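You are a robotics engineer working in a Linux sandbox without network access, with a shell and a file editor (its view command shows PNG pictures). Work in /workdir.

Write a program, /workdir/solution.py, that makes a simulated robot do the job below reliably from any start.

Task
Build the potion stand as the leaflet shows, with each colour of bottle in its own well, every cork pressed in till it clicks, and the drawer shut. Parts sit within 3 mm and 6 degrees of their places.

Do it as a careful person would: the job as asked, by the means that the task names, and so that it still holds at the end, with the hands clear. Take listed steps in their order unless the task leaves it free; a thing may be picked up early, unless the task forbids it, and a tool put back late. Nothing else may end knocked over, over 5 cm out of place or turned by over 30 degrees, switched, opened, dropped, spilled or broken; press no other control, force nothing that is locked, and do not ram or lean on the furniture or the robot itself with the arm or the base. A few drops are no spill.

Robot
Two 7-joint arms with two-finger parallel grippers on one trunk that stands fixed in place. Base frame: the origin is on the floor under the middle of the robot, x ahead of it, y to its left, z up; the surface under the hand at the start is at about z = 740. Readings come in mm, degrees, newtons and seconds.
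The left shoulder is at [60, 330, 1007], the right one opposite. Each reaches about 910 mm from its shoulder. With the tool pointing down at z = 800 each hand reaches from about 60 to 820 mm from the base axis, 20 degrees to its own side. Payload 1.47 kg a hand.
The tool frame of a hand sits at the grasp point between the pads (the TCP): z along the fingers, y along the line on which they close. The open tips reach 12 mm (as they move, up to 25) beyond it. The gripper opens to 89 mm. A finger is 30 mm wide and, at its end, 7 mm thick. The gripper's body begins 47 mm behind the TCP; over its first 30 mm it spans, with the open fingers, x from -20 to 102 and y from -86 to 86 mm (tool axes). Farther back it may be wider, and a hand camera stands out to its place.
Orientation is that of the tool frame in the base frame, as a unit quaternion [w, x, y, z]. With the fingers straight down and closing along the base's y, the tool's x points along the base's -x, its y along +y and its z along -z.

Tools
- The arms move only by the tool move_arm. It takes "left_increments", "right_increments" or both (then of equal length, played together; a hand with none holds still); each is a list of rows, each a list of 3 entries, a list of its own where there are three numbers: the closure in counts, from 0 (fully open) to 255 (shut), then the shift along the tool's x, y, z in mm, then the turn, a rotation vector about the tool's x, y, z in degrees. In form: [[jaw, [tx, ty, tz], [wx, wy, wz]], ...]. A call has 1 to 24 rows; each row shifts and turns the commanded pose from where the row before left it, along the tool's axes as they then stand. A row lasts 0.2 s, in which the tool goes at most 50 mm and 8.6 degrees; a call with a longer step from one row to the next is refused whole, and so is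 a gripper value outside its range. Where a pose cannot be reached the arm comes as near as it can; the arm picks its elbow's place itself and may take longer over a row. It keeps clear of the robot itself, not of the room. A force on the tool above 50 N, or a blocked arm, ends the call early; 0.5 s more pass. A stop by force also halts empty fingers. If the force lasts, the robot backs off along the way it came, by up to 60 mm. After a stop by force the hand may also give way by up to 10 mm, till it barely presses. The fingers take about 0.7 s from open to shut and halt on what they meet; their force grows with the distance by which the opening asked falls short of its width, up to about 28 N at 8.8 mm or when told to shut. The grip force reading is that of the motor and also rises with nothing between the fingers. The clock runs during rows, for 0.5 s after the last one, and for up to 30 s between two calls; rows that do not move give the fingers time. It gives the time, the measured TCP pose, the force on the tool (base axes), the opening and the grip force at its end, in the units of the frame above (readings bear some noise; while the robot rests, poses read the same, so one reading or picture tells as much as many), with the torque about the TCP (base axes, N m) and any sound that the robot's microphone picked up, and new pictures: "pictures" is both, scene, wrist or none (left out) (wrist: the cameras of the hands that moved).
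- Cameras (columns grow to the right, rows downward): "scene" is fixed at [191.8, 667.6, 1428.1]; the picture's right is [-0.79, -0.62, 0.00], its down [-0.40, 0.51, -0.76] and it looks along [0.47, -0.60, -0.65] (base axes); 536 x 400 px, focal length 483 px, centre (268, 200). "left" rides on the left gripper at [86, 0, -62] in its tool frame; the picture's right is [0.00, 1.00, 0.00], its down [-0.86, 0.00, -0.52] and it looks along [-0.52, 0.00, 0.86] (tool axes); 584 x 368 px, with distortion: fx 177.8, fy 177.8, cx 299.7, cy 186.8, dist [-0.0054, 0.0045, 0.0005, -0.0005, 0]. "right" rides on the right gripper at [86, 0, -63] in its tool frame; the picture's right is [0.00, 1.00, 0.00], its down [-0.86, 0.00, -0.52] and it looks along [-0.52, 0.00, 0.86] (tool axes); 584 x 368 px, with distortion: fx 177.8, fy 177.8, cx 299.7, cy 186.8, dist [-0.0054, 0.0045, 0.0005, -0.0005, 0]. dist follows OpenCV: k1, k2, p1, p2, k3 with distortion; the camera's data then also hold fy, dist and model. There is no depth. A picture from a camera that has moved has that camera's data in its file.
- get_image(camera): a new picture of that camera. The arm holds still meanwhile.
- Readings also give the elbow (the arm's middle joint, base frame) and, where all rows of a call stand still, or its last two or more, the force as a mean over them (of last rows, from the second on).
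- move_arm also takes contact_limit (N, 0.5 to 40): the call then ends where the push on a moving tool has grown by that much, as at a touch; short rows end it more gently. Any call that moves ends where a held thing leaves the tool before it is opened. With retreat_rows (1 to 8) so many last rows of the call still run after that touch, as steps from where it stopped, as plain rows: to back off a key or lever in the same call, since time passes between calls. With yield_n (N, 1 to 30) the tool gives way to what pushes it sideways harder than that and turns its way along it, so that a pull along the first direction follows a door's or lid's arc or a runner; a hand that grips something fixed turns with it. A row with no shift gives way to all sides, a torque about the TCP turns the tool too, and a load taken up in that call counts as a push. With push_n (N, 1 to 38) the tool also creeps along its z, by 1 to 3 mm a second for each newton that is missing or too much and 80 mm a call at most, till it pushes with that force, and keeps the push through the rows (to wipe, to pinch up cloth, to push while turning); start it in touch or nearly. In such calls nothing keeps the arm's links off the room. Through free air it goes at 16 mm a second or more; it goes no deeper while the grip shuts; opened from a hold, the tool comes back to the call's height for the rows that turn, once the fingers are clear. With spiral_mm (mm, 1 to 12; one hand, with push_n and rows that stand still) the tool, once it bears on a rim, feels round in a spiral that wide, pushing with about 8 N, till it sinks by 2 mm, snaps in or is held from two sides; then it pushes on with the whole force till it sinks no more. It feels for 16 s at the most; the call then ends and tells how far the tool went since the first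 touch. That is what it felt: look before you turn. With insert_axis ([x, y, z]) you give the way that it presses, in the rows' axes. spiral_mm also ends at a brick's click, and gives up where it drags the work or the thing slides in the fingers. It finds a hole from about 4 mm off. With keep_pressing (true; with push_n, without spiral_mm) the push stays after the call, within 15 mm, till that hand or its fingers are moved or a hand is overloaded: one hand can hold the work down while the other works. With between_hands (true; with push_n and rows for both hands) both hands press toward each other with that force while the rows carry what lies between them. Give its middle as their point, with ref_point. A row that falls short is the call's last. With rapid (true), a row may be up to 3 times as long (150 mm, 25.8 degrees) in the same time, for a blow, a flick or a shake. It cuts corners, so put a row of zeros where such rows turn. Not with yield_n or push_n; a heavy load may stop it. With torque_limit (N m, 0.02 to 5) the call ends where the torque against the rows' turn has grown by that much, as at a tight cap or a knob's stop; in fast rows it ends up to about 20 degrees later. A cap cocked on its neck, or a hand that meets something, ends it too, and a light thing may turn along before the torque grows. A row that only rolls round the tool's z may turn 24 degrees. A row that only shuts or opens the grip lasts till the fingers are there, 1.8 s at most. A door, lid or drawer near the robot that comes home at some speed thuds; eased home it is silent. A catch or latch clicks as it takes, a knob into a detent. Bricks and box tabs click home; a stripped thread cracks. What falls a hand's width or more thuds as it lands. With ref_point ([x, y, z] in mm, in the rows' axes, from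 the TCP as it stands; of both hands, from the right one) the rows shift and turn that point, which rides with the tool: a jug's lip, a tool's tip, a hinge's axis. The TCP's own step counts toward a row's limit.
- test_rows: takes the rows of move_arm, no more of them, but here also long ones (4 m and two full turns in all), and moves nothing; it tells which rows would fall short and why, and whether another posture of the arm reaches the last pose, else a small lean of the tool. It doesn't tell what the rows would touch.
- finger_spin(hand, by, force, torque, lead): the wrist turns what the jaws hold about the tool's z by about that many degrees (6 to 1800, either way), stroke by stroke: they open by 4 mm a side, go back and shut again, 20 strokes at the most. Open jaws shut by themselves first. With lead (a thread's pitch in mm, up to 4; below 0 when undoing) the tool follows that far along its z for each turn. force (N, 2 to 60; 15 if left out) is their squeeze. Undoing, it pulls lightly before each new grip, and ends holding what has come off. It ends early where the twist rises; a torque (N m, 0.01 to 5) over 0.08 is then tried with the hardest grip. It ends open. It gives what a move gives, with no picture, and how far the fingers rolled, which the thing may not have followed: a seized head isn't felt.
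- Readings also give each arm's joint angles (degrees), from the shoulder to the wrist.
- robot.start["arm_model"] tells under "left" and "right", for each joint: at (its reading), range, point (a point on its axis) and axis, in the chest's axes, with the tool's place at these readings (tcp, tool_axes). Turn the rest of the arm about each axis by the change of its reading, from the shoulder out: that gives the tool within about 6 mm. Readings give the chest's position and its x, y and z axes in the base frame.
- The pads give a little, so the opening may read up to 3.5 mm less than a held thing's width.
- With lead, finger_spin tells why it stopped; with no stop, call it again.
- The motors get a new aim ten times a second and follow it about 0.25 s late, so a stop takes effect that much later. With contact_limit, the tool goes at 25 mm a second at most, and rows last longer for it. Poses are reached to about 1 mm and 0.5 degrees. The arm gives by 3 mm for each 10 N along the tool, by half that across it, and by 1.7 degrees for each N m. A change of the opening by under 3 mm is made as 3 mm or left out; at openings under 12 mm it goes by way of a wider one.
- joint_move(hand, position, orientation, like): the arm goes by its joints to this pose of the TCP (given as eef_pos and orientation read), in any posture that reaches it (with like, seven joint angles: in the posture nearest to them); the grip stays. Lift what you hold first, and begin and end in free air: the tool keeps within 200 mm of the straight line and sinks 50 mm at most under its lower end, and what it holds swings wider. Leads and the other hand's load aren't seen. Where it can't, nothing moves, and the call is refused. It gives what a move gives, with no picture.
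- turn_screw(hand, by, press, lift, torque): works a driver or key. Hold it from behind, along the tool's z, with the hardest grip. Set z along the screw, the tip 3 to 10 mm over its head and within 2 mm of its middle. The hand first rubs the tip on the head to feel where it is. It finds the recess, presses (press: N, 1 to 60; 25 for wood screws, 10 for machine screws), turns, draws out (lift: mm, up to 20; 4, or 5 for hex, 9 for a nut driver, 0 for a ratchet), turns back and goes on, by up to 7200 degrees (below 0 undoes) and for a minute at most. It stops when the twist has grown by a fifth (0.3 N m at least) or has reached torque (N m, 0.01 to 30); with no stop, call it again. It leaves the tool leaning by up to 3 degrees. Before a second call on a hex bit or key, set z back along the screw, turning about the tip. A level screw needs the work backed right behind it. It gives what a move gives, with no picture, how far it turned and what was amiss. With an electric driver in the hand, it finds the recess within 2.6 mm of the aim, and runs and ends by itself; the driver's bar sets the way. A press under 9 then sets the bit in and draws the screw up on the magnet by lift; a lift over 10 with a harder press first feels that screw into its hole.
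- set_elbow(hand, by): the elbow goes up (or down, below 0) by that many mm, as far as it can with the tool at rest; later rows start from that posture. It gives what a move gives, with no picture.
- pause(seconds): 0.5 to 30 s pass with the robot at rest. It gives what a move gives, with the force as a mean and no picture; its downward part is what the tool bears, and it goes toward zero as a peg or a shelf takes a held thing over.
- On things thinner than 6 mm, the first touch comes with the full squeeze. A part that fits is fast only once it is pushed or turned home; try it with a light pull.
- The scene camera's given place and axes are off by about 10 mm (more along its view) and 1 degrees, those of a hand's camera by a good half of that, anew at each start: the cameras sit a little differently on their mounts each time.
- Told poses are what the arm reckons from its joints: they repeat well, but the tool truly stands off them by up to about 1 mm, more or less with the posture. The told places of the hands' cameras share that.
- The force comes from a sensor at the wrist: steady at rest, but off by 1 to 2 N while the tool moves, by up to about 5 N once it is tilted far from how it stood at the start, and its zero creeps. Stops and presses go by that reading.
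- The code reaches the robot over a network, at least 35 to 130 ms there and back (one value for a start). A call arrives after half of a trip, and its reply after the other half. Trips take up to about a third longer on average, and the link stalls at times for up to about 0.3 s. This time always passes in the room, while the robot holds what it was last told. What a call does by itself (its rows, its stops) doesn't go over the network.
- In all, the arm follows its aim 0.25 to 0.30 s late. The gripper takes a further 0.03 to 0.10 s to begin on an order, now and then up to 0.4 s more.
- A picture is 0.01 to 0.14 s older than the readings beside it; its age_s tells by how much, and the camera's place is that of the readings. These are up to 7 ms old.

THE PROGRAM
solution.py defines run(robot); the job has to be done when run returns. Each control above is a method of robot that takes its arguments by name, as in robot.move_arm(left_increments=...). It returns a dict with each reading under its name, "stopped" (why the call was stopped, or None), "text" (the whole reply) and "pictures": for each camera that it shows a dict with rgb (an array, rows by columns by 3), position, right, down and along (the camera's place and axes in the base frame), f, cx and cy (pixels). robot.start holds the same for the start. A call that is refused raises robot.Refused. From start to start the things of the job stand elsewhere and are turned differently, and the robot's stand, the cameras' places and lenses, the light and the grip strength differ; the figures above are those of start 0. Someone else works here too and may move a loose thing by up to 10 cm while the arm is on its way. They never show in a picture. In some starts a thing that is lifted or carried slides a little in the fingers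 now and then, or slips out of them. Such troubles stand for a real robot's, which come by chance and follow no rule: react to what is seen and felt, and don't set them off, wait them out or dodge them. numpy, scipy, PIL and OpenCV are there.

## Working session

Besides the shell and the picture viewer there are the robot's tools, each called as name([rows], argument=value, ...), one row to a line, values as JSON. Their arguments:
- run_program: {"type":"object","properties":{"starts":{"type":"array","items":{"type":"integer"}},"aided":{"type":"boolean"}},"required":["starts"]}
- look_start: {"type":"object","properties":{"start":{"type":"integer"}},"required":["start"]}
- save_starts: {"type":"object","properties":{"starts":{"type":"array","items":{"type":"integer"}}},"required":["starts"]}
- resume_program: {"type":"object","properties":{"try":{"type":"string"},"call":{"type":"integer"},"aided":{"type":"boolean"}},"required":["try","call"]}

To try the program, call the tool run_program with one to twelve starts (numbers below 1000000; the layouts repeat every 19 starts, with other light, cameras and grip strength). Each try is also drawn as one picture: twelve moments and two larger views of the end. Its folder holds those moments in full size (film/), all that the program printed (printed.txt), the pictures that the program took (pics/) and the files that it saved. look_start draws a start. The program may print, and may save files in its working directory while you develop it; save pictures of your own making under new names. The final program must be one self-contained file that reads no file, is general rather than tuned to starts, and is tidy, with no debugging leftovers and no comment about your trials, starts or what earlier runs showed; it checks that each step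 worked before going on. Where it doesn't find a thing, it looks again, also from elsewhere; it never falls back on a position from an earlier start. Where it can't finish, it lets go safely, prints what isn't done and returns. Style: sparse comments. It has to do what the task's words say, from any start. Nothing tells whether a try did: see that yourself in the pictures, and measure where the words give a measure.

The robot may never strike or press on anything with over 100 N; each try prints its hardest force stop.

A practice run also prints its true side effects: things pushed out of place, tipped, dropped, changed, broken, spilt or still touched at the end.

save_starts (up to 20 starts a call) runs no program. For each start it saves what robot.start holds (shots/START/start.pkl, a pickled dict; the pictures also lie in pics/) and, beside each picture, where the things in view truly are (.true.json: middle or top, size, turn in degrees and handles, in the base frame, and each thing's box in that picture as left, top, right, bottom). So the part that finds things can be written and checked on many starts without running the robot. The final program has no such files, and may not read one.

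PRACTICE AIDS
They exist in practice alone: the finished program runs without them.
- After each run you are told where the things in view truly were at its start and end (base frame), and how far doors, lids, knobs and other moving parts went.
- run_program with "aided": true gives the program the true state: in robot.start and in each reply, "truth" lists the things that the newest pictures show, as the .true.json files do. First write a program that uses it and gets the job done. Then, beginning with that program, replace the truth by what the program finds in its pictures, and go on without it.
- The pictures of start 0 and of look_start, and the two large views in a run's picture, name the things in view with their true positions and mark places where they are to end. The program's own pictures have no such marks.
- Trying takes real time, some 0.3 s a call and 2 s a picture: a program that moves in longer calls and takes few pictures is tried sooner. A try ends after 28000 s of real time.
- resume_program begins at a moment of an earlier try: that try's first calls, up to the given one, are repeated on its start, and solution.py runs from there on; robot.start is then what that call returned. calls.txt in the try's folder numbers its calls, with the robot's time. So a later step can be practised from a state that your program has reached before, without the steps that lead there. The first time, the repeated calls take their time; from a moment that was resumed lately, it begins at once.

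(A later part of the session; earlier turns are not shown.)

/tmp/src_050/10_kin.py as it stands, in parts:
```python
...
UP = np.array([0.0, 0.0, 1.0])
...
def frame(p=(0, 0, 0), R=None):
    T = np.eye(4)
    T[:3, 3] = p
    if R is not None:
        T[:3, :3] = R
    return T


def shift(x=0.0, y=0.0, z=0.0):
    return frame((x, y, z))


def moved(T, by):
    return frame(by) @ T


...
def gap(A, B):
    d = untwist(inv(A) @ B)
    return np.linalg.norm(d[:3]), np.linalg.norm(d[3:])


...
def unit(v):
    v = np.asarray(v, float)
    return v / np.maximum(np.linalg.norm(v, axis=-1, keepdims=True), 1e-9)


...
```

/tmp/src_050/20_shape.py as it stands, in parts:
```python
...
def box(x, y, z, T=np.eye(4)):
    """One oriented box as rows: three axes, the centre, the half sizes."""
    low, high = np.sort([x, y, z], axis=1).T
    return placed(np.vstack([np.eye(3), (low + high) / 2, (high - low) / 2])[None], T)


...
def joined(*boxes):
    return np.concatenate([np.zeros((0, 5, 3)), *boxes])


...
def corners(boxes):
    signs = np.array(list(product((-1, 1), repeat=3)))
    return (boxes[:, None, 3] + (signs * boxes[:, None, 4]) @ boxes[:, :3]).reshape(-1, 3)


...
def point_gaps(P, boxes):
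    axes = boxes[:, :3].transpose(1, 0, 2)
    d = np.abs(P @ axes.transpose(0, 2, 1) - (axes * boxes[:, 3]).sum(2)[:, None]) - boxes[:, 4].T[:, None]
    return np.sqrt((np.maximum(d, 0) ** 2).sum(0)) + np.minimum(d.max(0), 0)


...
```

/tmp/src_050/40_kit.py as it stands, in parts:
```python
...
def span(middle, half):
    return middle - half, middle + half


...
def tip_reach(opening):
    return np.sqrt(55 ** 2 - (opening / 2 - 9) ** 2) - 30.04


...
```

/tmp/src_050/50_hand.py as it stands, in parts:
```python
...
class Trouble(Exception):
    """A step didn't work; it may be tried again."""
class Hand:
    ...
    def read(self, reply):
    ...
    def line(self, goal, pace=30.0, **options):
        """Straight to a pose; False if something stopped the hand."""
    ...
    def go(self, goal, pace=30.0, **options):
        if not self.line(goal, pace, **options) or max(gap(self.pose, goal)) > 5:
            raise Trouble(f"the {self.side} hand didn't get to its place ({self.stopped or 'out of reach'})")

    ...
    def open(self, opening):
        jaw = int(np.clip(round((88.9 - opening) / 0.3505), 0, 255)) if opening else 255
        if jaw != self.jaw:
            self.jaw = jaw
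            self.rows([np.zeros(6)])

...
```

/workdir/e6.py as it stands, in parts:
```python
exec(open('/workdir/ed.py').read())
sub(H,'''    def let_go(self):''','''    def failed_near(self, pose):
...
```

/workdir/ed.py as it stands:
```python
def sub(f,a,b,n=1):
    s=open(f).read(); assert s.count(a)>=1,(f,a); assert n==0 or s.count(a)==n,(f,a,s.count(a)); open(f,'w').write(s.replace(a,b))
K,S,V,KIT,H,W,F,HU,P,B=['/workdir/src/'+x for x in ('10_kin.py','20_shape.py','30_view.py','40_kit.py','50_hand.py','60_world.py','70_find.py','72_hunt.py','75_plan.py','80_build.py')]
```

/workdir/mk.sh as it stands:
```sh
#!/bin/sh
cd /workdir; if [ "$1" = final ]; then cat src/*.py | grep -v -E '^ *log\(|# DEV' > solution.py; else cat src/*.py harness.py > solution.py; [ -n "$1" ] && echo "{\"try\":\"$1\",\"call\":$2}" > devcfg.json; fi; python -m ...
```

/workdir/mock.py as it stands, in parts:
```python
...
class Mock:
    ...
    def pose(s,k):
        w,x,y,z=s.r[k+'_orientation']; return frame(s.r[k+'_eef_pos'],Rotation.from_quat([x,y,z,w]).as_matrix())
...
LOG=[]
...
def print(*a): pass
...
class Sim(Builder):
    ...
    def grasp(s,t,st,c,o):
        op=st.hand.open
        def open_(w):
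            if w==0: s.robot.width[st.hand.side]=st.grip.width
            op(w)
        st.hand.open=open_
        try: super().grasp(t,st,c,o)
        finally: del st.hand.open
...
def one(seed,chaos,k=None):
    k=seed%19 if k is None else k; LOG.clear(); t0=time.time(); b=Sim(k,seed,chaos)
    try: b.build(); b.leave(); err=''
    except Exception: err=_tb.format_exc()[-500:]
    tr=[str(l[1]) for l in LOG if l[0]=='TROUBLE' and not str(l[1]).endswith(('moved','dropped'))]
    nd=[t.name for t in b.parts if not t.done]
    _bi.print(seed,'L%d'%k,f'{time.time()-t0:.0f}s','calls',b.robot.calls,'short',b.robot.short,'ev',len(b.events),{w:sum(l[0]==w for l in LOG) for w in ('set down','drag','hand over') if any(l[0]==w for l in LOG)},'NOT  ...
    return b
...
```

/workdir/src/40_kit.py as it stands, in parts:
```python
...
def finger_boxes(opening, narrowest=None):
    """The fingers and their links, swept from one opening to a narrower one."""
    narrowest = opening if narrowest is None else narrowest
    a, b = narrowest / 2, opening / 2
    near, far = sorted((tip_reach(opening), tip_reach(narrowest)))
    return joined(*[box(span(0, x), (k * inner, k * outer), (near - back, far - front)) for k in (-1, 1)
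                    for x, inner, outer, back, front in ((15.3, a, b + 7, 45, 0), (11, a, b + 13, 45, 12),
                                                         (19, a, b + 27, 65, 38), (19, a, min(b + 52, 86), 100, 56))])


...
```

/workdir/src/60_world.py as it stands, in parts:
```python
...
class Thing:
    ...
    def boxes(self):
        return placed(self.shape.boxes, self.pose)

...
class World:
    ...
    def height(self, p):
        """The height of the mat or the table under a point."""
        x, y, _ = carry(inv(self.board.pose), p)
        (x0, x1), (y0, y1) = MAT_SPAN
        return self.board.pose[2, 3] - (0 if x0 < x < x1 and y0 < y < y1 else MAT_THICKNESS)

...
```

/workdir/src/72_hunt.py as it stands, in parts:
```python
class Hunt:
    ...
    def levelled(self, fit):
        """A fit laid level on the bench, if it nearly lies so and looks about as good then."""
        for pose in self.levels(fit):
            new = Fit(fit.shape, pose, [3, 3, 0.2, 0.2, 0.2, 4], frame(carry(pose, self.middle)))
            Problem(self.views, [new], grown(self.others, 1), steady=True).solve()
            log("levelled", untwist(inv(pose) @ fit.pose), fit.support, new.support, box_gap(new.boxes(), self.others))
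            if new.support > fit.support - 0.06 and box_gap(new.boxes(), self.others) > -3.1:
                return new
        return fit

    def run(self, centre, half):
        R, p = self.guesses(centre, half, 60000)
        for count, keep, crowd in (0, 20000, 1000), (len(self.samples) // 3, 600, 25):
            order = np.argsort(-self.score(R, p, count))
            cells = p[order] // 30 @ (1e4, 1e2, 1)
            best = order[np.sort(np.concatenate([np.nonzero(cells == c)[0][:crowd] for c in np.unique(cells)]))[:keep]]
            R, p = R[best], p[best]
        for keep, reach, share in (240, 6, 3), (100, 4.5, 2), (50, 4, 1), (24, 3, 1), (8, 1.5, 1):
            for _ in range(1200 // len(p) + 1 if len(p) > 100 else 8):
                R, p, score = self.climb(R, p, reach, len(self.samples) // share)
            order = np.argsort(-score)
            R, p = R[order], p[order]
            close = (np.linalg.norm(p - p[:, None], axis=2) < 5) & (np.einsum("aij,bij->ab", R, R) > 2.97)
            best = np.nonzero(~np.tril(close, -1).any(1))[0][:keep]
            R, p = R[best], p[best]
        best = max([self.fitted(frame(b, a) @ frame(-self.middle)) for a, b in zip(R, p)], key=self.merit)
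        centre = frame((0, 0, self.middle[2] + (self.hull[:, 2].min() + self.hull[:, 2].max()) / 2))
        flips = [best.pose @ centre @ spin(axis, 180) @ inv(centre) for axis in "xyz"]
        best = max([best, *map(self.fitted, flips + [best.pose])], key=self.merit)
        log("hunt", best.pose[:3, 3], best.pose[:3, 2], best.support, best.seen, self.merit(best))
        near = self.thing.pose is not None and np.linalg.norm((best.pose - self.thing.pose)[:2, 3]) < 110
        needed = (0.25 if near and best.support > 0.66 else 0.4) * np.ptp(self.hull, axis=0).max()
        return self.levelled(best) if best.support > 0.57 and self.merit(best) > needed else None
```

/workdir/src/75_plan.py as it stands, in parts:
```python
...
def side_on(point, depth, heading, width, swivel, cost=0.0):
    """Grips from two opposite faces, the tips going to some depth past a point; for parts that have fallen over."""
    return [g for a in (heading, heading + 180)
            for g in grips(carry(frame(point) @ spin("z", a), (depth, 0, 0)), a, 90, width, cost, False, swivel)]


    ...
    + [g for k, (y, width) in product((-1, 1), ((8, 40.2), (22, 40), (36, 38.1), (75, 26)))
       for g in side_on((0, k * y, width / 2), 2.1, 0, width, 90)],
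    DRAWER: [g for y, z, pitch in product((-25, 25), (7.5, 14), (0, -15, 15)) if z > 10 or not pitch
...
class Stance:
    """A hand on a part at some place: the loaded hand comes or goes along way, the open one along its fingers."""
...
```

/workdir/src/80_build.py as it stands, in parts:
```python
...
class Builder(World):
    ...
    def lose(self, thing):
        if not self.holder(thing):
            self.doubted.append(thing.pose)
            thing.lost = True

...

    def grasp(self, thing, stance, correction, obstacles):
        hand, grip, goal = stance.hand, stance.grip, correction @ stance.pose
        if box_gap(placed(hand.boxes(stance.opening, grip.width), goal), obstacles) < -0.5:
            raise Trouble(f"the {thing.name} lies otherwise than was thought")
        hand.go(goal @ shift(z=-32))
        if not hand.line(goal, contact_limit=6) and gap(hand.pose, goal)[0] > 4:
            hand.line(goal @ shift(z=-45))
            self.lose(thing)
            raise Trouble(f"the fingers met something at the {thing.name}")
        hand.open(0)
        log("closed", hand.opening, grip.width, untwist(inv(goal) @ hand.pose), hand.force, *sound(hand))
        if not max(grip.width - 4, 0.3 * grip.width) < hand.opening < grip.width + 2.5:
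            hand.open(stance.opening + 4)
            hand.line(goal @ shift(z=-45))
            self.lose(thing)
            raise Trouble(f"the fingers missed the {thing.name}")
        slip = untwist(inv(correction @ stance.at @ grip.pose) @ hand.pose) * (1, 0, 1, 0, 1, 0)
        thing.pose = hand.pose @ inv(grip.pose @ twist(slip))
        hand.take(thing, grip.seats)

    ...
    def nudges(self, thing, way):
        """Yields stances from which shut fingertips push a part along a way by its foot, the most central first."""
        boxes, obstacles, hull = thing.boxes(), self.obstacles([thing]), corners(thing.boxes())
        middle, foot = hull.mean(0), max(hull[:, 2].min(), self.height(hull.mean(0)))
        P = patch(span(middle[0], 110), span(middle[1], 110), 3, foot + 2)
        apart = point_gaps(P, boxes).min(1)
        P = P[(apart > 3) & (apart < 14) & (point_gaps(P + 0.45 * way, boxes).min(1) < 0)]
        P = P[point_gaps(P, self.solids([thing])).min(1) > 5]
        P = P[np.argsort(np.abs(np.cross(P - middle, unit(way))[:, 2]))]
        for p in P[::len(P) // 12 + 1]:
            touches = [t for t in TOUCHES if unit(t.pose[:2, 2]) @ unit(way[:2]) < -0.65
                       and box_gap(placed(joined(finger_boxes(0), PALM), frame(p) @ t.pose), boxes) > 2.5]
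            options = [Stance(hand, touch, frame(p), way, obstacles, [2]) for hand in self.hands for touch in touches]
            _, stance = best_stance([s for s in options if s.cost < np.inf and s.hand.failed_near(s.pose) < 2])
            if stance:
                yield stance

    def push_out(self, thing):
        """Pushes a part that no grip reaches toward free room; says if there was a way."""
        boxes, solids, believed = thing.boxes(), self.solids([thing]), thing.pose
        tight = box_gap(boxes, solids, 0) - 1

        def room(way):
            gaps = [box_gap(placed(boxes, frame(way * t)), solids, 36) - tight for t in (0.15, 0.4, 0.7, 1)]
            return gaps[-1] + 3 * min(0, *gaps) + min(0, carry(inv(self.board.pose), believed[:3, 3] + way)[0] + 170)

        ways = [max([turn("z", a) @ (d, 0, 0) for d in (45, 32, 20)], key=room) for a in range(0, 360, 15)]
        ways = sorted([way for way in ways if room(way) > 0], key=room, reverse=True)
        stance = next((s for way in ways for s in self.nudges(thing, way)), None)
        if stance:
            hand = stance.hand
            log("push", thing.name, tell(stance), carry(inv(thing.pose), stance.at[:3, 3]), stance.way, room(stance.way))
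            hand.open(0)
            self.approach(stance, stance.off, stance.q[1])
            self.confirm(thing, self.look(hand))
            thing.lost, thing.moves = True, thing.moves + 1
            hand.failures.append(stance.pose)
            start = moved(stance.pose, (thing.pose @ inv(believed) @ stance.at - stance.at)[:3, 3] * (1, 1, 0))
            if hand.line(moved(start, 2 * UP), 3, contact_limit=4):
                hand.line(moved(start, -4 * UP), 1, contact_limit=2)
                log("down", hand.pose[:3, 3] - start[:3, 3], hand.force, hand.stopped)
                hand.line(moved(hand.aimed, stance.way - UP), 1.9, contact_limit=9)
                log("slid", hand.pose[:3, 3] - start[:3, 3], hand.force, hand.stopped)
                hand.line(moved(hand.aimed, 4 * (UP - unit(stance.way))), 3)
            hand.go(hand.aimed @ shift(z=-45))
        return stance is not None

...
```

View /workdir/v/a.png

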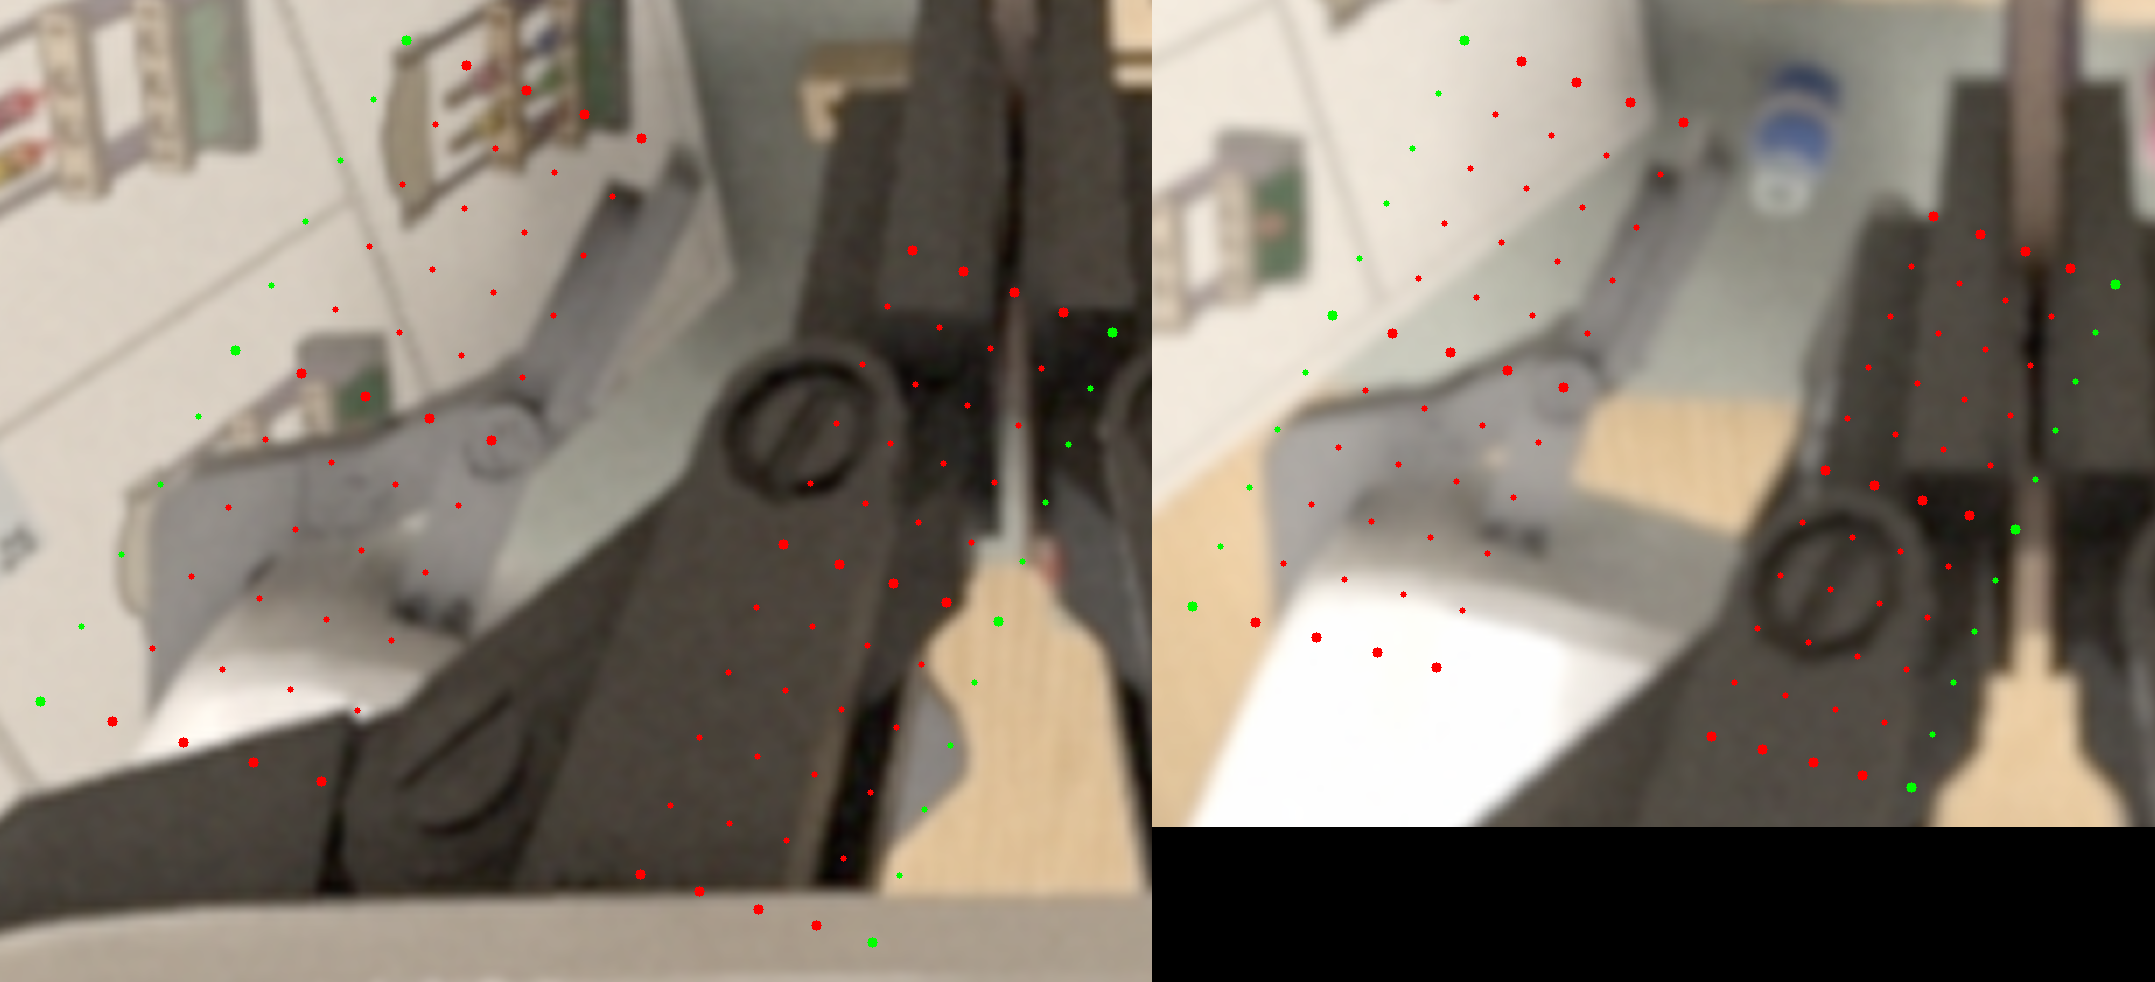

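```bash
cd /workdir && mv hook.py hook_exp.py && export OMP_NUM_THREADS=1 && ./mk.sh && (timeout 280 python mock.py 0 3 0.0 > /tmp/m_old.txt 2>&1 &) ; sleep 5; cp -r src /tmp/src_054; python - <<'E'
exec(open('/workdir/ed.py').read())
sub(B,'''        hand.go(goal @ shift(z=-32))
        if not hand.line(goal, contact_limit=6) and gap(hand.pose, goal)[0] > 4:
            hand.line(goal @ shift(z=-45))
            self.lose(thing)
            raise Trouble(f"the fingers met something at the {thing.name}")
''','''        flat = corners(thing.boxes())[:, 2].max() < self.height(thing.pose[:3, 3]) + 5
        near = moved(goal, 3 * flat * UP)
        hand.go(goal @ shift(z=-32))
        if not hand.line(near, contact_limit=6) and gap(hand.pose, near)[0] > 4:
            hand.line(goal @ shift(z=-45))
            self.lose(thing)
            raise Trouble(f"the fingers met something at the {thing.name}")
        if flat:
            hand.line(moved(goal, -5 * UP), 0.8, contact_limit=3)
            hand.line(moved(hand.aimed, -0.6 * UP))
''')
sub(B,'''    def grasp(self, thing, stance, correction, obstacles):
''','''    def grasp(self, thing, stance, correction, obstacles):
        """Shuts the fingers on a part; the edges of a thin one only hold if the tips bear on what it lies on."""
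''')
sub(B,'''        apart = point_gaps(P, boxes).min(1)
        P = P[(apart > 3) & (apart < 14) & (point_gaps(P + 0.45 * way, boxes).min(1) < 0)]
''','''        apart = point_gaps(P, boxes).min(1)
        square = point_gaps(P + np.outer(apart, unit(way)), boxes).min(1) < 0.2 * apart
        P = P[(apart > 3) & (apart < 14) & square]
''')
sub(B,'''            options = [Stance(hand, touch, frame(p), way, obstacles, [2]) for hand in self.hands for touch in touches]
''','''            stroke = way + unit(way) * point_gaps(p[None], boxes).min()
            options = [Stance(hand, t, frame(p), stroke, obstacles, [2]) for hand, t in product(self.hands, touches)]
''')
sub(B,"for d in (45, 32, 20)], key=room)","for d in (40, 28, 18, 10)], key=room)")
sub(B,"if room(way) > 0], key=room","if room(way) > room(0 * UP) + 3], key=room")
sub(HU,"[3, 3, 0.2, 0.2, 0.2, 4]","[3, 3, 0.2, 0.05, 0.05, 4]")
sub(HU,'''        needed = (0.25 if near and best.support > 0.66 else 0.4) * np.ptp(self.hull, axis=0).max()
''','''        needed = np.interp(best.support * near, (0.6, 0.72), (0.4, 0.13)) * np.ptp(self.hull, axis=0).max()
''')
sub(KIT,'''    return joined(*[box(span(0, x), (k * inner, k * outer), (near - back, far - front)) for k in (-1, 1)
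                    for x, inner, outer, back, front in ((15.3, a, b + 7, 45, 0), (11, a, b + 13, 45, 12),
                                                         (19, a, b + 27, 65, 38), (19, a, min(b + 52, 86), 100, 56))])
''','''    steps = (15.3, 7, 45, 0), (11, 13, 45, 12), (19, 27, 65, 38), (19, 44, 100, 52), (19, 51, 100, 63)
    return joined(*[box(span(0, x), (k * a, k * min(b + out, 86)), (near - back, far - front))
                    for k in (-1, 1) for x, out, back, front in steps])
''')
sub(P,"for g in side_on((0, k * y, width / 2), 2.1, 0, width, 90)],","for g in side_on((0, k * y, width / 2), 2.1, 0, width, 90, y / 75)],")
E
grep -n "finger_boxes" src/*.py | cut -c1-150; sleep 200; wc -l /tmp/m_old.txt; tail -3 /tmp/m_old.txt | cut -c1-200
```

```text
src/40_kit.py:132:def finger_boxes(opening, narrowest=None):
src/50_hand.py:148:        return joined(finger_boxes(self.opening if opening is None else opening, narrowest), grown(WRIST, 3))
src/50_hand.py:170:        return placed(joined(grown(finger_boxes(self.opening), 1.2), PALM), pose)
src/80_build.py:480:                       and box_gap(placed(joined(finger_boxes(0), PALM), frame(p) @ t.pose), boxes) > 2.5]
3 /tmp/m_old.txt
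0 L0 33s calls 390 short 0 ev 0 {} ok  
1 L1 40s calls 389 short 0 ev 0 {} ok  
2 L2 48s calls 420 short 0 ev 0 {'set down': 1} ok  
```

```bash
cd /workdir && export OMP_NUM_THREADS=1 && sed -i 's/(19, 51, 100, 63)/(19, 51, 100, 64)/' src/40_kit.py && ./mk.sh && tail -25 mock.py | cut -c1-220; head -3 mock.py | cut -c1-200; cat dev.py | head -8 | cut -c1-200
```

```text
        if WATCH: super().watch(*a,**k)
    def deep_enough(s,*a): return True
    def feel(s,hand,goal,*a): hand.go(goal); return True
    def shove(s,*a): super().shove(*a); return True, False
    def set_down(s,st):
        t=st.hand.load; super().set_down(st); t.pose=st.at
        if t.shape is CORK and -.95<t.pose[2,2]<-.3:
            a=np.degrees(np.arctan2(t.pose[1,2],t.pose[0,2])); p=t.pose[:3,3].copy(); p[2]=s.height(p); t.pose=frame(p)@spin('z',a)@resting(t)[0]
    def drag(s,t):
        ok=super().drag(t)
        if ok:
            t.pose=moved(t.pose,[l for l in LOG if l[0]=='drag'][-1][4]); c=corners(t.boxes()); t.pose=moved(t.pose,(max(map(s.height,c))-c[:,2].min())*UP)
        return ok
WATCH=False
def one(seed,chaos,k=None):
    k=seed%19 if k is None else k; LOG.clear(); t0=time.time(); b=Sim(k,seed,chaos)
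    try: b.build(); b.leave(); err=''
    except Exception: err=_tb.format_exc()[-500:]
    tr=[str(l[1]) for l in LOG if l[0]=='TROUBLE' and not str(l[1]).endswith(('moved','dropped'))]
    nd=[t.name for t in b.parts if not t.done]
    _bi.print(seed,'L%d'%k,f'{time.time()-t0:.0f}s','calls',b.robot.calls,'short',b.robot.short,'ev',len(b.events),{w:sum(l[0]==w for l in LOG) for w in ('set down','drag','hand over') if any(l[0]==w for l in LOG)},'NOT 
    return b
if __name__=='__main__' and len(sys.argv)>2:
    VERBOSE='v' in sys.argv; WATCH='w' in sys.argv
    for seed in range(int(sys.argv[1]),int(sys.argv[2])): one(seed,float(sys.argv[3]) if len(sys.argv)>3 else 0)
"""Planning-only simulation: python mock.py seed0 seed1 [chaos]"""
exec(open('/workdir/d.py').read())
RUNS={0:'027_start19',1:'025_start1',2:'027_start21',3:'026_start22',4:'027_start23',5:'026_start24',6:'027_start25',7:'027_start26',8:'027_start27',9:'026_start28',10:'027_start29',11:'025_start11',1
import glob,pickle,json,time,sys
for _f in sorted(glob.glob('/workdir/src/*.py')): exec(compile(open(_f).read(),_f,'exec'))
np.set_printoptions(precision=2,suppress=True,linewidth=170)
def draw(view,items,scale=3,crop=True,gamma=0.7,others=None,reach=1.5,pad=25,flip=True):
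    im=(255*(np.clip(view.image,0,255)/255)**gamma).astype(np.uint8)[:,:,::-1]
    im=cv2.resize(im,None,fx=scale,fy=scale,interpolation=cv2.INTER_CUBIC); U=[]
    for k,(sh,T) in enumerate(items):
        o=joined(*[placed(grown(s.boxes,.6),t) for j,(s,t) in enumerate(items) if j!=k],*([] if others is None else [others]))
```

```bash
cd /workdir && export OMP_NUM_THREADS=1 && cat > t130.py <<'E'
import sys; mode=sys.argv[1]; sys.argv=sys.argv[:1]
exec(open('mock.py').read())
if mode=='old':
    @cache
    def finger_boxes(opening, narrowest=None):
        narrowest = opening if narrowest is None else narrowest
        a, b = narrowest / 2, opening / 2
        near, far = sorted((tip_reach(opening), tip_reach(narrowest)))
        return joined(*[box(span(0, x), (k * inner, k * outer), (near - back, far - front)) for k in (-1, 1)
                        for x, inner, outer, back, front in ((15.3, a, b + 7, 45, 0), (11, a, b + 13, 45, 12),
                                                             (19, a, b + 27, 65, 38), (19, a, min(b + 52, 86), 100, 56))])
for seed in (0,1,2,3,4,5):
    one(seed,0)
    for l in LOG:
        if l[0] in ('pick','insert','shove'): _bi.print(seed,*l[:3])
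E
python t130.py old > /tmp/o.txt & python t130.py new > /tmp/n.txt; wait; diff /tmp/o.txt /tmp/n.txt | grep -c '^>' ; wc -l /tmp/o.txt; diff -y -W 170 --suppress-common-lines /tmp/o.txt /tmp/n.txt | head -60
```

```text
6
238 /tmp/o.txt
0 L0 33s calls 390 short 0 ev 0 {} ok  						    |	0 L0 34s calls 390 short 0 ev 0 {} ok  
1 L1 34s calls 389 short 0 ev 0 {} ok  						    |	1 L1 39s calls 389 short 0 ev 0 {} ok  
2 L2 47s calls 420 short 0 ev 0 {'set down': 1} ok  				    |	2 L2 48s calls 420 short 0 ev 0 {'set down': 1} ok  
3 L3 29s calls 419 short 0 ev 0 {'set down': 1} ok  				    |	3 L3 41s calls 419 short 0 ev 0 {'set down': 1} ok  
4 L4 43s calls 408 short 0 ev 0 {'set down': 1} ok  				    |	4 L4 38s calls 409 short 0 ev 0 {'set down': 1} ok  
5 L5 32s calls 421 short 0 ev 0 {'set down': 1} ok  				    |	5 L5 30s calls 419 short 0 ev 0 {'set down': 1} ok  
```

```bash
cd /workdir && cp hook_drop.py hook.py && ./mk.sh
```

```text
(no output)
```

run_program(starts=[119,128,133,135,131,132,134,136])

```text
start 119: the program ran to its end; ended at 880 s after 528 calls; force stops 0; side effects: none; picture: runs/057_start119/film.png
truly, at the start (base frame, mm): potion stand base middle [529.0, 72.0, 757.0], turned -91.0 degrees; stepped side middle [561.0, 207.0, 830.0], turned -1.0 degrees; stepped side middle [556.0, -63.0, 830.0], turned -1.0 degrees; three-well shelf middle [378.0, -185.0, 760.0], turned -91.0 degrees; two-well shelf middle [453.0, -186.0, 760.0], turned -91.0 degrees; potions sign middle [603.0, -184.0, 766.0], turned -91.0 degrees; herb drawer middle [520.0, -143.0, 762.0], turned -95.0 degrees; potion bottle middle [453.0, 195.0, 769.0], turned -25.0 degrees; potion bottle middle [414.0, 283.0, 769.0], turned -132.0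 degrees; potion bottle middle [542.0, 335.0, 769.0], turned 174.0 degrees; potion bottle middle [567.0, 390.0, 769.0], turned -99.0 degrees; potion bottle middle [376.0, 428.0, 769.0], turned -162.0 degrees; cork middle [338.0, 257.0, 753.0], turned 35.0 degrees; cork middle [497.0, 249.0, 753.0], turned -14.0 degrees; cork middle [638.0, 391.0, 754.0], turned -85.0 degrees; cork middle [578.0, 442.0, 750.0], turned 69.0 degrees
truly, at the end (base frame, mm): potion stand base middle [493.0, 87.0, 757.0], turned -88.0 degrees; stepped side middle [491.0, 149.0, 836.0], turned 2.0 degrees; stepped side middle [495.0, 25.0, 836.0], turned 2.0 degrees; three-well shelf middle [465.0, 86.0, 799.0], turned -88.0 degrees; two-well shelf middle [507.0, 88.0, 839.0], turned -88.0 degrees; potions sign middle [535.0, 89.0, 917.0], turned -88.0 degrees; herb drawer middle [520.0, -143.0, 762.0], turned -95.0 degrees; potion bottle middle [453.0, 195.0, 769.0], turned -25.0 degrees; potion bottle middle [414.0, 283.0, 769.0], turned -132.0 degrees; potion bottle middle [542.0, 335.0, 769.0], turned 174.0 degrees; potion bottle middle [567.0, 390.0, 769.0], turned -99.0 degrees; potion bottle middle [376.0, 428.0, 769.0], turned -162.0 degrees; cork middle [338.0, 257.0, 753.0], turned 44.0 degrees; cork middle [497.0, 249.0, 754.0], turned -14.0 degrees; cork middle [638.0, 391.0, 754.0], turned -85.0 degrees; cork middle [329.0, 109.0, 753.0], turned -79.0 degrees
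[235 340s] the two-well shelf slipped out of the right hand
[307 454s] drop [ 33.42 -31.72   8.  ] -23.81
[310 458s] the sign slipped out of the right hand
[425 700s] the fingers missed the sign
[501 837s] drop [0.08 0.   2.95]
[505 841s] the sign slipped out of the right hand
[528 880s] Not in place: drawer, yellow bottle, pink bottle, green bottle, red bottle, blue bottle, cork of the yellow bottle, cork of the pink bottle, cork of the green bottle, cork of the red bottle, cork of the blue bottle
[528 880s] real time 1337.52 cpu 233.82

start 128: the program ran to its end; ended at 1452 s after 810 calls; force stops 0; side effects: none; picture: runs/057_start128/film.png
truly, at the start (base frame, mm): potion stand base middle [601.0, 87.0, 757.0], turned -88.0 degrees; stepped side middle [627.0, 223.0, 830.0], turned 2.0 degrees; stepped side middle [635.0, -47.0, 830.0], turned 2.0 degrees; three-well shelf middle [464.0, -177.0, 760.0], turned -88.0 degrees; two-well shelf middle [539.0, -175.0, 760.0], turned -88.0 degrees; potions sign middle [689.0, -165.0, 766.0], turned -88.0 degrees; herb drawer middle [774.0, -177.0, 762.0], turned -14.0 degrees; potion bottle middle [527.0, 211.0, 769.0], turned -136.0 degrees; potion bottle middle [367.0, 356.0, 751.0], turned -85.0 degrees; potion bottle middle [665.0, 389.0, 769.0], turned -106.0 degrees; potion bottle middle [604.0, 340.0, 769.0], turned 59.0 degrees; potion bottle middle [691.0, 283.0, 769.0], turned 78.0 degrees; cork middle [464.0, 414.0, 753.0], turned -12.0 degrees; cork middle [672.0, 345.0, 753.0], turned -151.0 degrees; cork middle [556.0, 421.0, 753.0], turned 10.0 degrees; cork middle [640.0, 247.0, 753.0], turned 8.0 degrees
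truly, at the end (base frame, mm): potion stand base middle [565.0, 72.0, 757.0], turned -88.0 degrees; stepped side middle [562.0, 133.0, 836.0], turned 2.0 degrees; stepped side middle [568.0, 10.0, 836.0], turned 2.0 degrees; three-well shelf middle [537.0, 70.0, 799.0], turned -87.0 degrees; two-well shelf middle [579.0, 72.0, 839.0], turned -87.0 degrees; potions sign middle [701.0, 89.0, 747.0], turned -91.0 degrees; herb drawer middle [774.0, -178.0, 762.0], turned -14.0 degrees; potion bottle middle [527.0, 211.0, 769.0], turned -136.0 degrees; potion bottle middle [665.0, 389.0, 769.0], turned -106.0 degrees; potion bottle middle [604.0, 340.0, 769.0], turned 59.0 degrees; potion bottle middle [691.0, 283.0, 769.0], turned 78.0 degrees; cork middle [466.0, 414.0, 754.0], turned 12.0 degrees; cork middle [672.0, 344.0, 754.0], turned -75.0 degrees; cork middle [556.0, 422.0, 754.0], turned 64.0 degrees; cork middle [641.0, 248.0, 754.0], turned 56.0 degrees; cork middle [521.0, -56.0, 754.0], turned -1.0 degrees
[321 477s] drop [37.3  19.63  8.  ] -16.0
[324 481s] the sign slipped out of the right hand
[485 813s] the sign isn't where it was
[595 1030s] the sign isn't where it was
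[743 1318s] the fingers missed the sign
[810 1452s] Not in place: sign, drawer, yellow bottle, pink bottle, green bottle, red bottle, blue bottle, cork of the yellow bottle, cork of the pink bottle, cork of the green bottle, cork of the red bottle, cork of the blue bottle
[810 1452s] real time 1948.78 cpu 338.68

start 133: the program ran to its end; ended at 860 s after 501 calls; force stops 0; side effects: none; picture: runs/057_start133/film.png
truly, at the start (base frame, mm): potion stand base middle [675.0, 23.0, 757.0], turned -87.0 degrees; stepped side middle [698.0, 159.0, 830.0], turned 3.0 degrees; stepped side middle [711.0, -110.0, 830.0], turned 3.0 degrees; three-well shelf middle [542.0, -244.0, 760.0], turned -87.0 degrees; two-well shelf middle [617.0, -240.0, 760.0], turned -87.0 degrees; potions sign middle [767.0, -228.0, 766.0], turned -87.0 degrees; herb drawer middle [520.0, -57.0, 762.0], turned 59.0 degrees; potion bottle middle [580.0, 221.0, 769.0], turned 6.0 degrees; potion bottle middle [767.0, 275.0, 769.0], turned -134.0 degrees; potion bottle middle [639.0, 240.0, 769.0], turned -83.0 degrees; potion bottle middle [428.0, 313.0, 751.0], turned 98.0 degrees; potion bottle middle [500.0, 190.0, 769.0], turned 74.0 degrees; cork middle [738.0, 208.0, 753.0], turned 105.0 degrees; cork middle [611.0, 397.0, 747.0], turned 108.0 degrees; cork middle [700.0, 394.0, 748.0], turned 38.0 degrees; cork middle [467.0, 356.0, 753.0], turned -101.0 degrees
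truly, at the end (base frame, mm): potion stand base middle [638.0, 37.0, 757.0], turned -85.0 degrees; stepped side middle [632.0, 99.0, 836.0], turned 5.0 degrees; stepped side middle [644.0, -25.0, 836.0], turned 5.0 degrees; three-well shelf middle [610.0, 35.0, 799.0], turned -84.0 degrees; two-well shelf middle [652.0, 38.0, 839.0], turned -84.0 degrees; potions sign middle [772.0, -22.0, 747.0], turned -71.0 degrees; herb drawer middle [520.0, -57.0, 762.0], turned 59.0 degrees; potion bottle middle [580.0, 221.0, 769.0], turned 6.0 degrees; potion bottle middle [767.0, 275.0, 769.0], turned -134.0 degrees; potion bottle middle [639.0, 240.0, 769.0], turned -83.0 degrees; potion bottle middle [428.0, 313.0, 751.0], turned 98.0 degrees; potion bottle middle [500.0, 190.0, 769.0], turned 74.0 degrees; cork middle [739.0, 208.0, 754.0], turned 21.0 degrees; cork middle [611.0, 397.0, 747.0], turned 108.0 degrees; cork middle [700.0, 395.0, 748.0], turned 29.0 degrees; cork middle [468.0, 356.0, 754.0], turned -14.0 degrees
[270 378s] drop [ 26.05 -22.53   8.  ] -18.18
[273 382s] the sign slipped out of the right hand
[411 641s] no grip for the sign
[434 696s] no grip for the sign
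[498 840s] no grip for the sign
[501 860s] Not in place: sign, drawer, yellow bottle, pink bottle, green bottle, red bottle, blue bottle, cork of the yellow bottle, cork of the pink bottle, cork of the green bottle, cork of the red bottle, cork of the blue bottle
[501 860s] real time 1321.84 cpu 241.02

start 135: the program ran to its end; ended at 744 s after 469 calls; force stops 0; side effects: none; picture: runs/057_start135/film.png
truly, at the start (base frame, mm): potion stand base middle [480.0, -121.0, 757.0], turned -89.0 degrees; stepped side middle [506.0, 15.0, 830.0], turned 1.0 degrees; stepped side middle [513.0, -255.0, 830.0], turned 1.0 degrees; three-well shelf middle [341.0, -384.0, 760.0], turned -89.0 degrees; two-well shelf middle [416.0, -382.0, 760.0], turned -89.0 degrees; potions sign middle [566.0, -374.0, 766.0], turned -89.0 degrees; herb drawer middle [491.0, -375.0, 762.0], turned -89.0 degrees; potion bottle middle [397.0, 12.0, 769.0], turned 151.0 degrees; potion bottle middle [283.0, 161.0, 769.0], turned -64.0 degrees; potion bottle middle [247.0, 22.0, 751.0], turned -91.0 degrees; potion bottle middle [312.0, 267.0, 763.0], turned 169.0 degrees; potion bottle middle [284.0, 220.0, 769.0], turned -146.0 degrees; cork middle [413.0, 223.0, 753.0], turned -11.0 degrees; cork middle [501.0, 169.0, 753.0], turned 61.0 degrees; cork middle [366.0, 117.0, 753.0], turned -151.0 degrees; cork middle [589.0, 141.0, 753.0], turned 46.0 degrees
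truly, at the end (base frame, mm): potion stand base middle [442.0, -136.0, 757.0], turned -91.0 degrees; stepped side middle [444.0, -74.0, 836.0], turned -1.0 degrees; stepped side middle [440.0, -198.0, 836.0], turned -1.0 degrees; three-well shelf middle [414.0, -135.0, 799.0], turned -92.0 degrees; two-well shelf middle [456.0, -136.0, 839.0], turned -92.0 degrees; potions sign middle [485.0, -137.0, 917.0], turned -92.0 degrees; herb drawer middle [491.0, -375.0, 762.0], turned -89.0 degrees; potion bottle middle [397.0, 12.0, 769.0], turned 151.0 degrees; potion bottle middle [283.0, 161.0, 769.0], turned -64.0 degrees; potion bottle middle [247.0, 22.0, 751.0], turned -91.0 degrees; potion bottle middle [312.0, 267.0, 763.0], turned 169.0 degrees; potion bottle middle [284.0, 220.0, 769.0], turned -146.0 degrees; cork middle [413.0, 221.0, 754.0], turned -101.0 degrees; cork middle [502.0, 168.0, 754.0], turned -29.0 degrees; cork middle [367.0, 116.0, 754.0], turned -62.0 degrees; cork middle [589.0, 140.0, 754.0], turned -43.0 degrees
[263 370s] drop [26.49  0.45  8.  ] -10.97
[266 374s] the sign slipped out of the right hand
[407 649s] drop [-0.24 -7.    1.12]
[411 654s] the sign slipped out of the left hand
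[469 744s] Not in place: drawer, yellow bottle, pink bottle, green bottle, red bottle, blue bottle, cork of the yellow bottle, cork of the pink bottle, cork of the green bottle, cork of the red bottle, cork of the blue bottle
[469 744s] real time 1200.05 cpu 189.12

start 131: the program ran to its end; ended at 1455 s after 846 calls; force stops 0; side effects: none; picture: runs/057_start131/film.png
truly, at the start (base frame, mm): potion stand base middle [588.0, 52.0, 757.0], turned -90.0 degrees; stepped side middle [619.0, 187.0, 830.0], turned 0.0 degrees; stepped side middle [617.0, -83.0, 830.0], turned 0.0 degrees; three-well shelf middle [441.0, -207.0, 760.0], turned -90.0 degrees; two-well shelf middle [516.0, -207.0, 760.0], turned -90.0 degrees; potions sign middle [666.0, -204.0, 766.0], turned -90.0 degrees; herb drawer middle [591.0, -203.0, 762.0], turned -90.0 degrees; potion bottle middle [533.0, 205.0, 769.0], turned 103.0 degrees; potion bottle middle [555.0, 384.0, 769.0], turned 32.0 degrees; potion bottle middle [708.0, 300.0, 769.0], turned 32.0 degrees; potion bottle middle [360.0, 396.0, 751.0], turned 99.0 degrees; potion bottle middle [350.0, 263.0, 751.0], turned 90.0 degrees; cork middle [498.0, 163.0, 753.0], turned 100.0 degrees; cork middle [668.0, 280.0, 753.0], turned 78.0 degrees; cork middle [654.0, 340.0, 753.0], turned -135.0 degrees; cork middle [404.0, 168.0, 753.0], turned -148.0 degrees
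truly, at the end (base frame, mm): potion stand base middle [587.0, 52.0, 757.0], turned -90.0 degrees; stepped side middle [588.0, 114.0, 836.0], turned -1.0 degrees; stepped side middle [587.0, -10.0, 836.0], turned 0.0 degrees; three-well shelf middle [559.0, 53.0, 799.0], turned -90.0 degrees; two-well shelf middle [601.0, 52.0, 839.0], turned -91.0 degrees; potions sign middle [683.0, 35.0, 747.0], turned -90.0 degrees; herb drawer middle [591.0, -203.0, 762.0], turned -90.0 degrees; potion bottle middle [533.0, 205.0, 769.0], turned 103.0 degrees; potion bottle middle [555.0, 384.0, 769.0], turned 32.0 degrees; potion bottle middle [708.0, 300.0, 769.0], turned 32.0 degrees; potion bottle middle [360.0, 396.0, 751.0], turned 99.0 degrees; potion bottle middle [350.0, 263.0, 751.0], turned 90.0 degrees; cork middle [504.0, 173.0, 754.0], turned -45.0 degrees; cork middle [667.0, 280.0, 754.0], turned 168.0 degrees; cork middle [653.0, 340.0, 754.0], turned 135.0 degrees; cork middle [404.0, 167.0, 754.0], turned -58.0 degrees
[270 410s] drop [ 30.32 -15.24   8.  ] -19.34
[273 414s] the sign slipped out of the right hand
[846 1455s] Not in place: sign, drawer, yellow bottle, pink bottle, green bottle, red bottle, blue bottle, cork of the yellow bottle, cork of the pink bottle, cork of the green bottle, cork of the red bottle, cork of the blue bottle
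[846 1455s] real time 1721.6 cpu 229.74

start 132: the program ran to its end; ended at 666 s after 422 calls; force stops 0; side effects: none; picture: runs/057_start132/film.png
truly, at the start (base frame, mm): potion stand base middle [509.0, -87.0, 757.0], turned -88.0 degrees; stepped side middle [534.0, 49.0, 830.0], turned 2.0 degrees; stepped side middle [545.0, -220.0, 830.0], turned 2.0 degrees; three-well shelf middle [375.0, -352.0, 760.0], turned -88.0 degrees; two-well shelf middle [450.0, -349.0, 760.0], turned -88.0 degrees; potions sign middle [599.0, -338.0, 766.0], turned -88.0 degrees; herb drawer middle [529.0, -402.0, 762.0], turned -87.0 degrees; potion bottle middle [519.0, 233.0, 769.0], turned 72.0 degrees; potion bottle middle [337.0, 115.0, 769.0], turned 161.0 degrees; potion bottle middle [323.0, 244.0, 769.0], turned -64.0 degrees; potion bottle middle [410.0, 67.0, 769.0], turned -168.0 degrees; potion bottle middle [458.0, 188.0, 769.0], turned -126.0 degrees; cork middle [382.0, 162.0, 753.0], turned 84.0 degrees; cork middle [547.0, 110.0, 753.0], turned 110.0 degrees; cork middle [315.0, 174.0, 753.0], turned 1.0 degrees; cork middle [509.0, 195.0, 753.0], turned 46.0 degrees
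truly, at the end (base frame, mm): potion stand base middle [475.0, -100.0, 757.0], turned -91.0 degrees; stepped side middle [476.0, -38.0, 836.0], turned -1.0 degrees; stepped side middle [475.0, -162.0, 836.0], turned -1.0 degrees; three-well shelf middle [447.0, -100.0, 799.0], turned -91.0 degrees; two-well shelf middle [490.0, -101.0, 839.0], turned -91.0 degrees; potions sign middle [518.0, -100.0, 917.0], turned -91.0 degrees; herb drawer middle [529.0, -402.0, 762.0], turned -87.0 degrees; potion bottle middle [519.0, 233.0, 769.0], turned 72.0 degrees; potion bottle middle [337.0, 115.0, 769.0], turned 161.0 degrees; potion bottle middle [323.0, 244.0, 769.0], turned -64.0 degrees; potion bottle middle [410.0, 67.0, 769.0], turned -168.0 degrees; cork middle [548.0, 111.0, 754.0], turned 20.0 degrees; cork middle [323.0, -21.0, 754.0], turned 77.0 degrees; folded orange t-shirt middle [495.0, -672.0, 771.0], turned -89.0 degrees; folded orange t-shirt middle [505.0, -668.0, 750.0], turned -91.0 degrees
[267 374s] drop [20.3   2.76  8.  ] -12.42
[270 377s] the sign slipped out of the right hand
[392 610s] drop [-0.22  0.    2.79]
[396 614s] the sign slipped out of the right hand
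[422 666s] Not in place: drawer, yellow bottle, pink bottle, green bottle, red bottle, blue bottle, cork of the yellow bottle, cork of the pink bottle, cork of the green bottle, cork of the red bottle, cork of the blue bottle
[422 666s] real time 1073.51 cpu 161.08

start 134: the program ran to its end; ended at 681 s after 428 calls; force stops 0; side effects: none; picture: runs/057_start134/film.png
truly, at the start (base frame, mm): potion stand base middle [578.0, -104.0, 757.0], turned -88.0 degrees; stepped side middle [603.0, 32.0, 830.0], turned 2.0 degrees; stepped side middle [612.0, -238.0, 830.0], turned 2.0 degrees; three-well shelf middle [442.0, -369.0, 760.0], turned -88.0 degrees; two-well shelf middle [517.0, -366.0, 760.0], turned -88.0 degrees; potions sign middle [667.0, -356.0, 766.0], turned -88.0 degrees; herb drawer middle [592.0, -358.0, 762.0], turned -88.0 degrees; potion bottle middle [643.0, 208.0, 769.0], turned 179.0 degrees; potion bottle middle [538.0, 78.0, 769.0], turned -100.0 degrees; potion bottle middle [375.0, 215.0, 769.0], turned 54.0 degrees; potion bottle middle [550.0, 239.0, 769.0], turned 75.0 degrees; potion bottle middle [389.0, 54.0, 769.0], turned -112.0 degrees; cork middle [448.0, 163.0, 753.0], turned 129.0 degrees; cork middle [479.0, 3.0, 753.0], turned -4.0 degrees; cork middle [354.0, 263.0, 747.0], turned -66.0 degrees; cork middle [501.0, 136.0, 753.0], turned 77.0 degrees
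truly, at the end (base frame, mm): potion stand base middle [543.0, -117.0, 757.0], turned -90.0 degrees; stepped side middle [544.0, -55.0, 836.0], turned 0.0 degrees; stepped side middle [542.0, -179.0, 836.0], turned 0.0 degrees; three-well shelf middle [515.0, -117.0, 799.0], turned -91.0 degrees; two-well shelf middle [557.0, -118.0, 839.0], turned -91.0 degrees; potions sign middle [586.0, -118.0, 917.0], turned -91.0 degrees; herb drawer middle [592.0, -358.0, 762.0], turned -88.0 degrees; potion bottle middle [643.0, 208.0, 769.0], turned 179.0 degrees; potion bottle middle [538.0, 78.0, 769.0], turned -100.0 degrees; potion bottle middle [375.0, 215.0, 769.0], turned 54.0 degrees; potion bottle middle [550.0, 239.0, 769.0], turned 75.0 degrees; potion bottle middle [389.0, 54.0, 769.0], turned -112.0 degrees; cork middle [449.0, 164.0, 754.0], turned 40.0 degrees; cork middle [479.0, 5.0, 754.0], turned 86.0 degrees; cork middle [354.0, 263.0, 747.0], turned -66.0 degrees; cork middle [502.0, 136.0, 754.0], turned -13.0 degrees
[269 390s] drop [33.96 18.42  8.  ] 23.05
[272 393s] the sign slipped out of the right hand
[405 637s] drop [-0.52  0.    1.74]
[409 642s] the sign slipped out of the left hand
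[428 681s] Not in place: drawer, yellow bottle, pink bottle, green bottle, red bottle, blue bottle, cork of the yellow bottle, cork of the pink bottle, cork of the green bottle, cork of the red bottle, cork of the blue bottle
[428 681s] real time 1071.31 cpu 172.07

start 136: the program ran to its end; ended at 688 s after 427 calls; force stops 0; side effects: none; picture: runs/057_start136/film.png
truly, at the start (base frame, mm): potion stand base middle [508.0, 25.0, 757.0], turned -94.0 degrees; stepped side middle [548.0, 157.0, 830.0], turned -4.0 degrees; stepped side middle [527.0, -112.0, 830.0], turned -4.0 degrees; three-well shelf middle [343.0, -223.0, 760.0], turned -94.0 degrees; two-well shelf middle [417.0, -229.0, 760.0], turned -94.0 degrees; potions sign middle [567.0, -235.0, 766.0], turned -94.0 degrees; herb drawer middle [493.0, -230.0, 762.0], turned -94.0 degrees; potion bottle middle [469.0, 424.0, 751.0], turned -7.0 degrees; potion bottle middle [454.0, 281.0, 769.0], turned 134.0 degrees; potion bottle middle [597.0, 217.0, 769.0], turned -163.0 degrees; potion bottle middle [388.0, 377.0, 769.0], turned 135.0 degrees; potion bottle middle [477.0, 216.0, 769.0], turned -43.0 degrees; cork middle [424.0, 191.0, 753.0], turned -2.0 degrees; cork middle [338.0, 297.0, 753.0], turned 16.0 degrees; cork middle [378.0, 317.0, 753.0], turned 90.0 degrees; cork middle [595.0, 355.0, 753.0], turned -42.0 degrees
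truly, at the end (base frame, mm): potion stand base middle [474.0, 40.0, 757.0], turned -92.0 degrees; stepped side middle [475.0, 102.0, 836.0], turned -2.0 degrees; stepped side middle [472.0, -22.0, 836.0], turned -2.0 degrees; three-well shelf middle [446.0, 41.0, 799.0], turned -92.0 degrees; two-well shelf middle [488.0, 40.0, 839.0], turned -92.0 degrees; potions sign middle [516.0, 39.0, 917.0], turned -92.0 degrees; herb drawer middle [492.0, -230.0, 762.0], turned -95.0 degrees; potion bottle middle [469.0, 424.0, 751.0], turned -7.0 degrees; potion bottle middle [454.0, 281.0, 769.0], turned 133.0 degrees; potion bottle middle [597.0, 217.0, 769.0], turned -163.0 degrees; potion bottle middle [388.0, 378.0, 769.0], turned 135.0 degrees; potion bottle middle [477.0, 216.0, 769.0], turned -43.0 degrees; cork middle [424.0, 191.0, 754.0], turned -2.0 degrees; cork middle [338.0, 297.0, 754.0], turned 16.0 degrees; cork middle [378.0, 317.0, 754.0], turned 90.0 degrees; cork middle [595.0, 355.0, 754.0], turned -42.0 degrees
[259 370s] drop [24.68 -8.69  8.  ] -13.93
[262 374s] the sign slipped out of the right hand
[394 626s] drop [-0.06  0.    0.8 ]
[398 631s] the sign slipped out of the left hand
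[427 688s] Not in place: drawer, yellow bottle, pink bottle, green bottle, red bottle, blue bottle, cork of the yellow bottle, cork of the pink bottle, cork of the green bottle, cork of the red bottle, cork of the blue bottle
[427 688s] real time 1074.94 cpu 165.65
```

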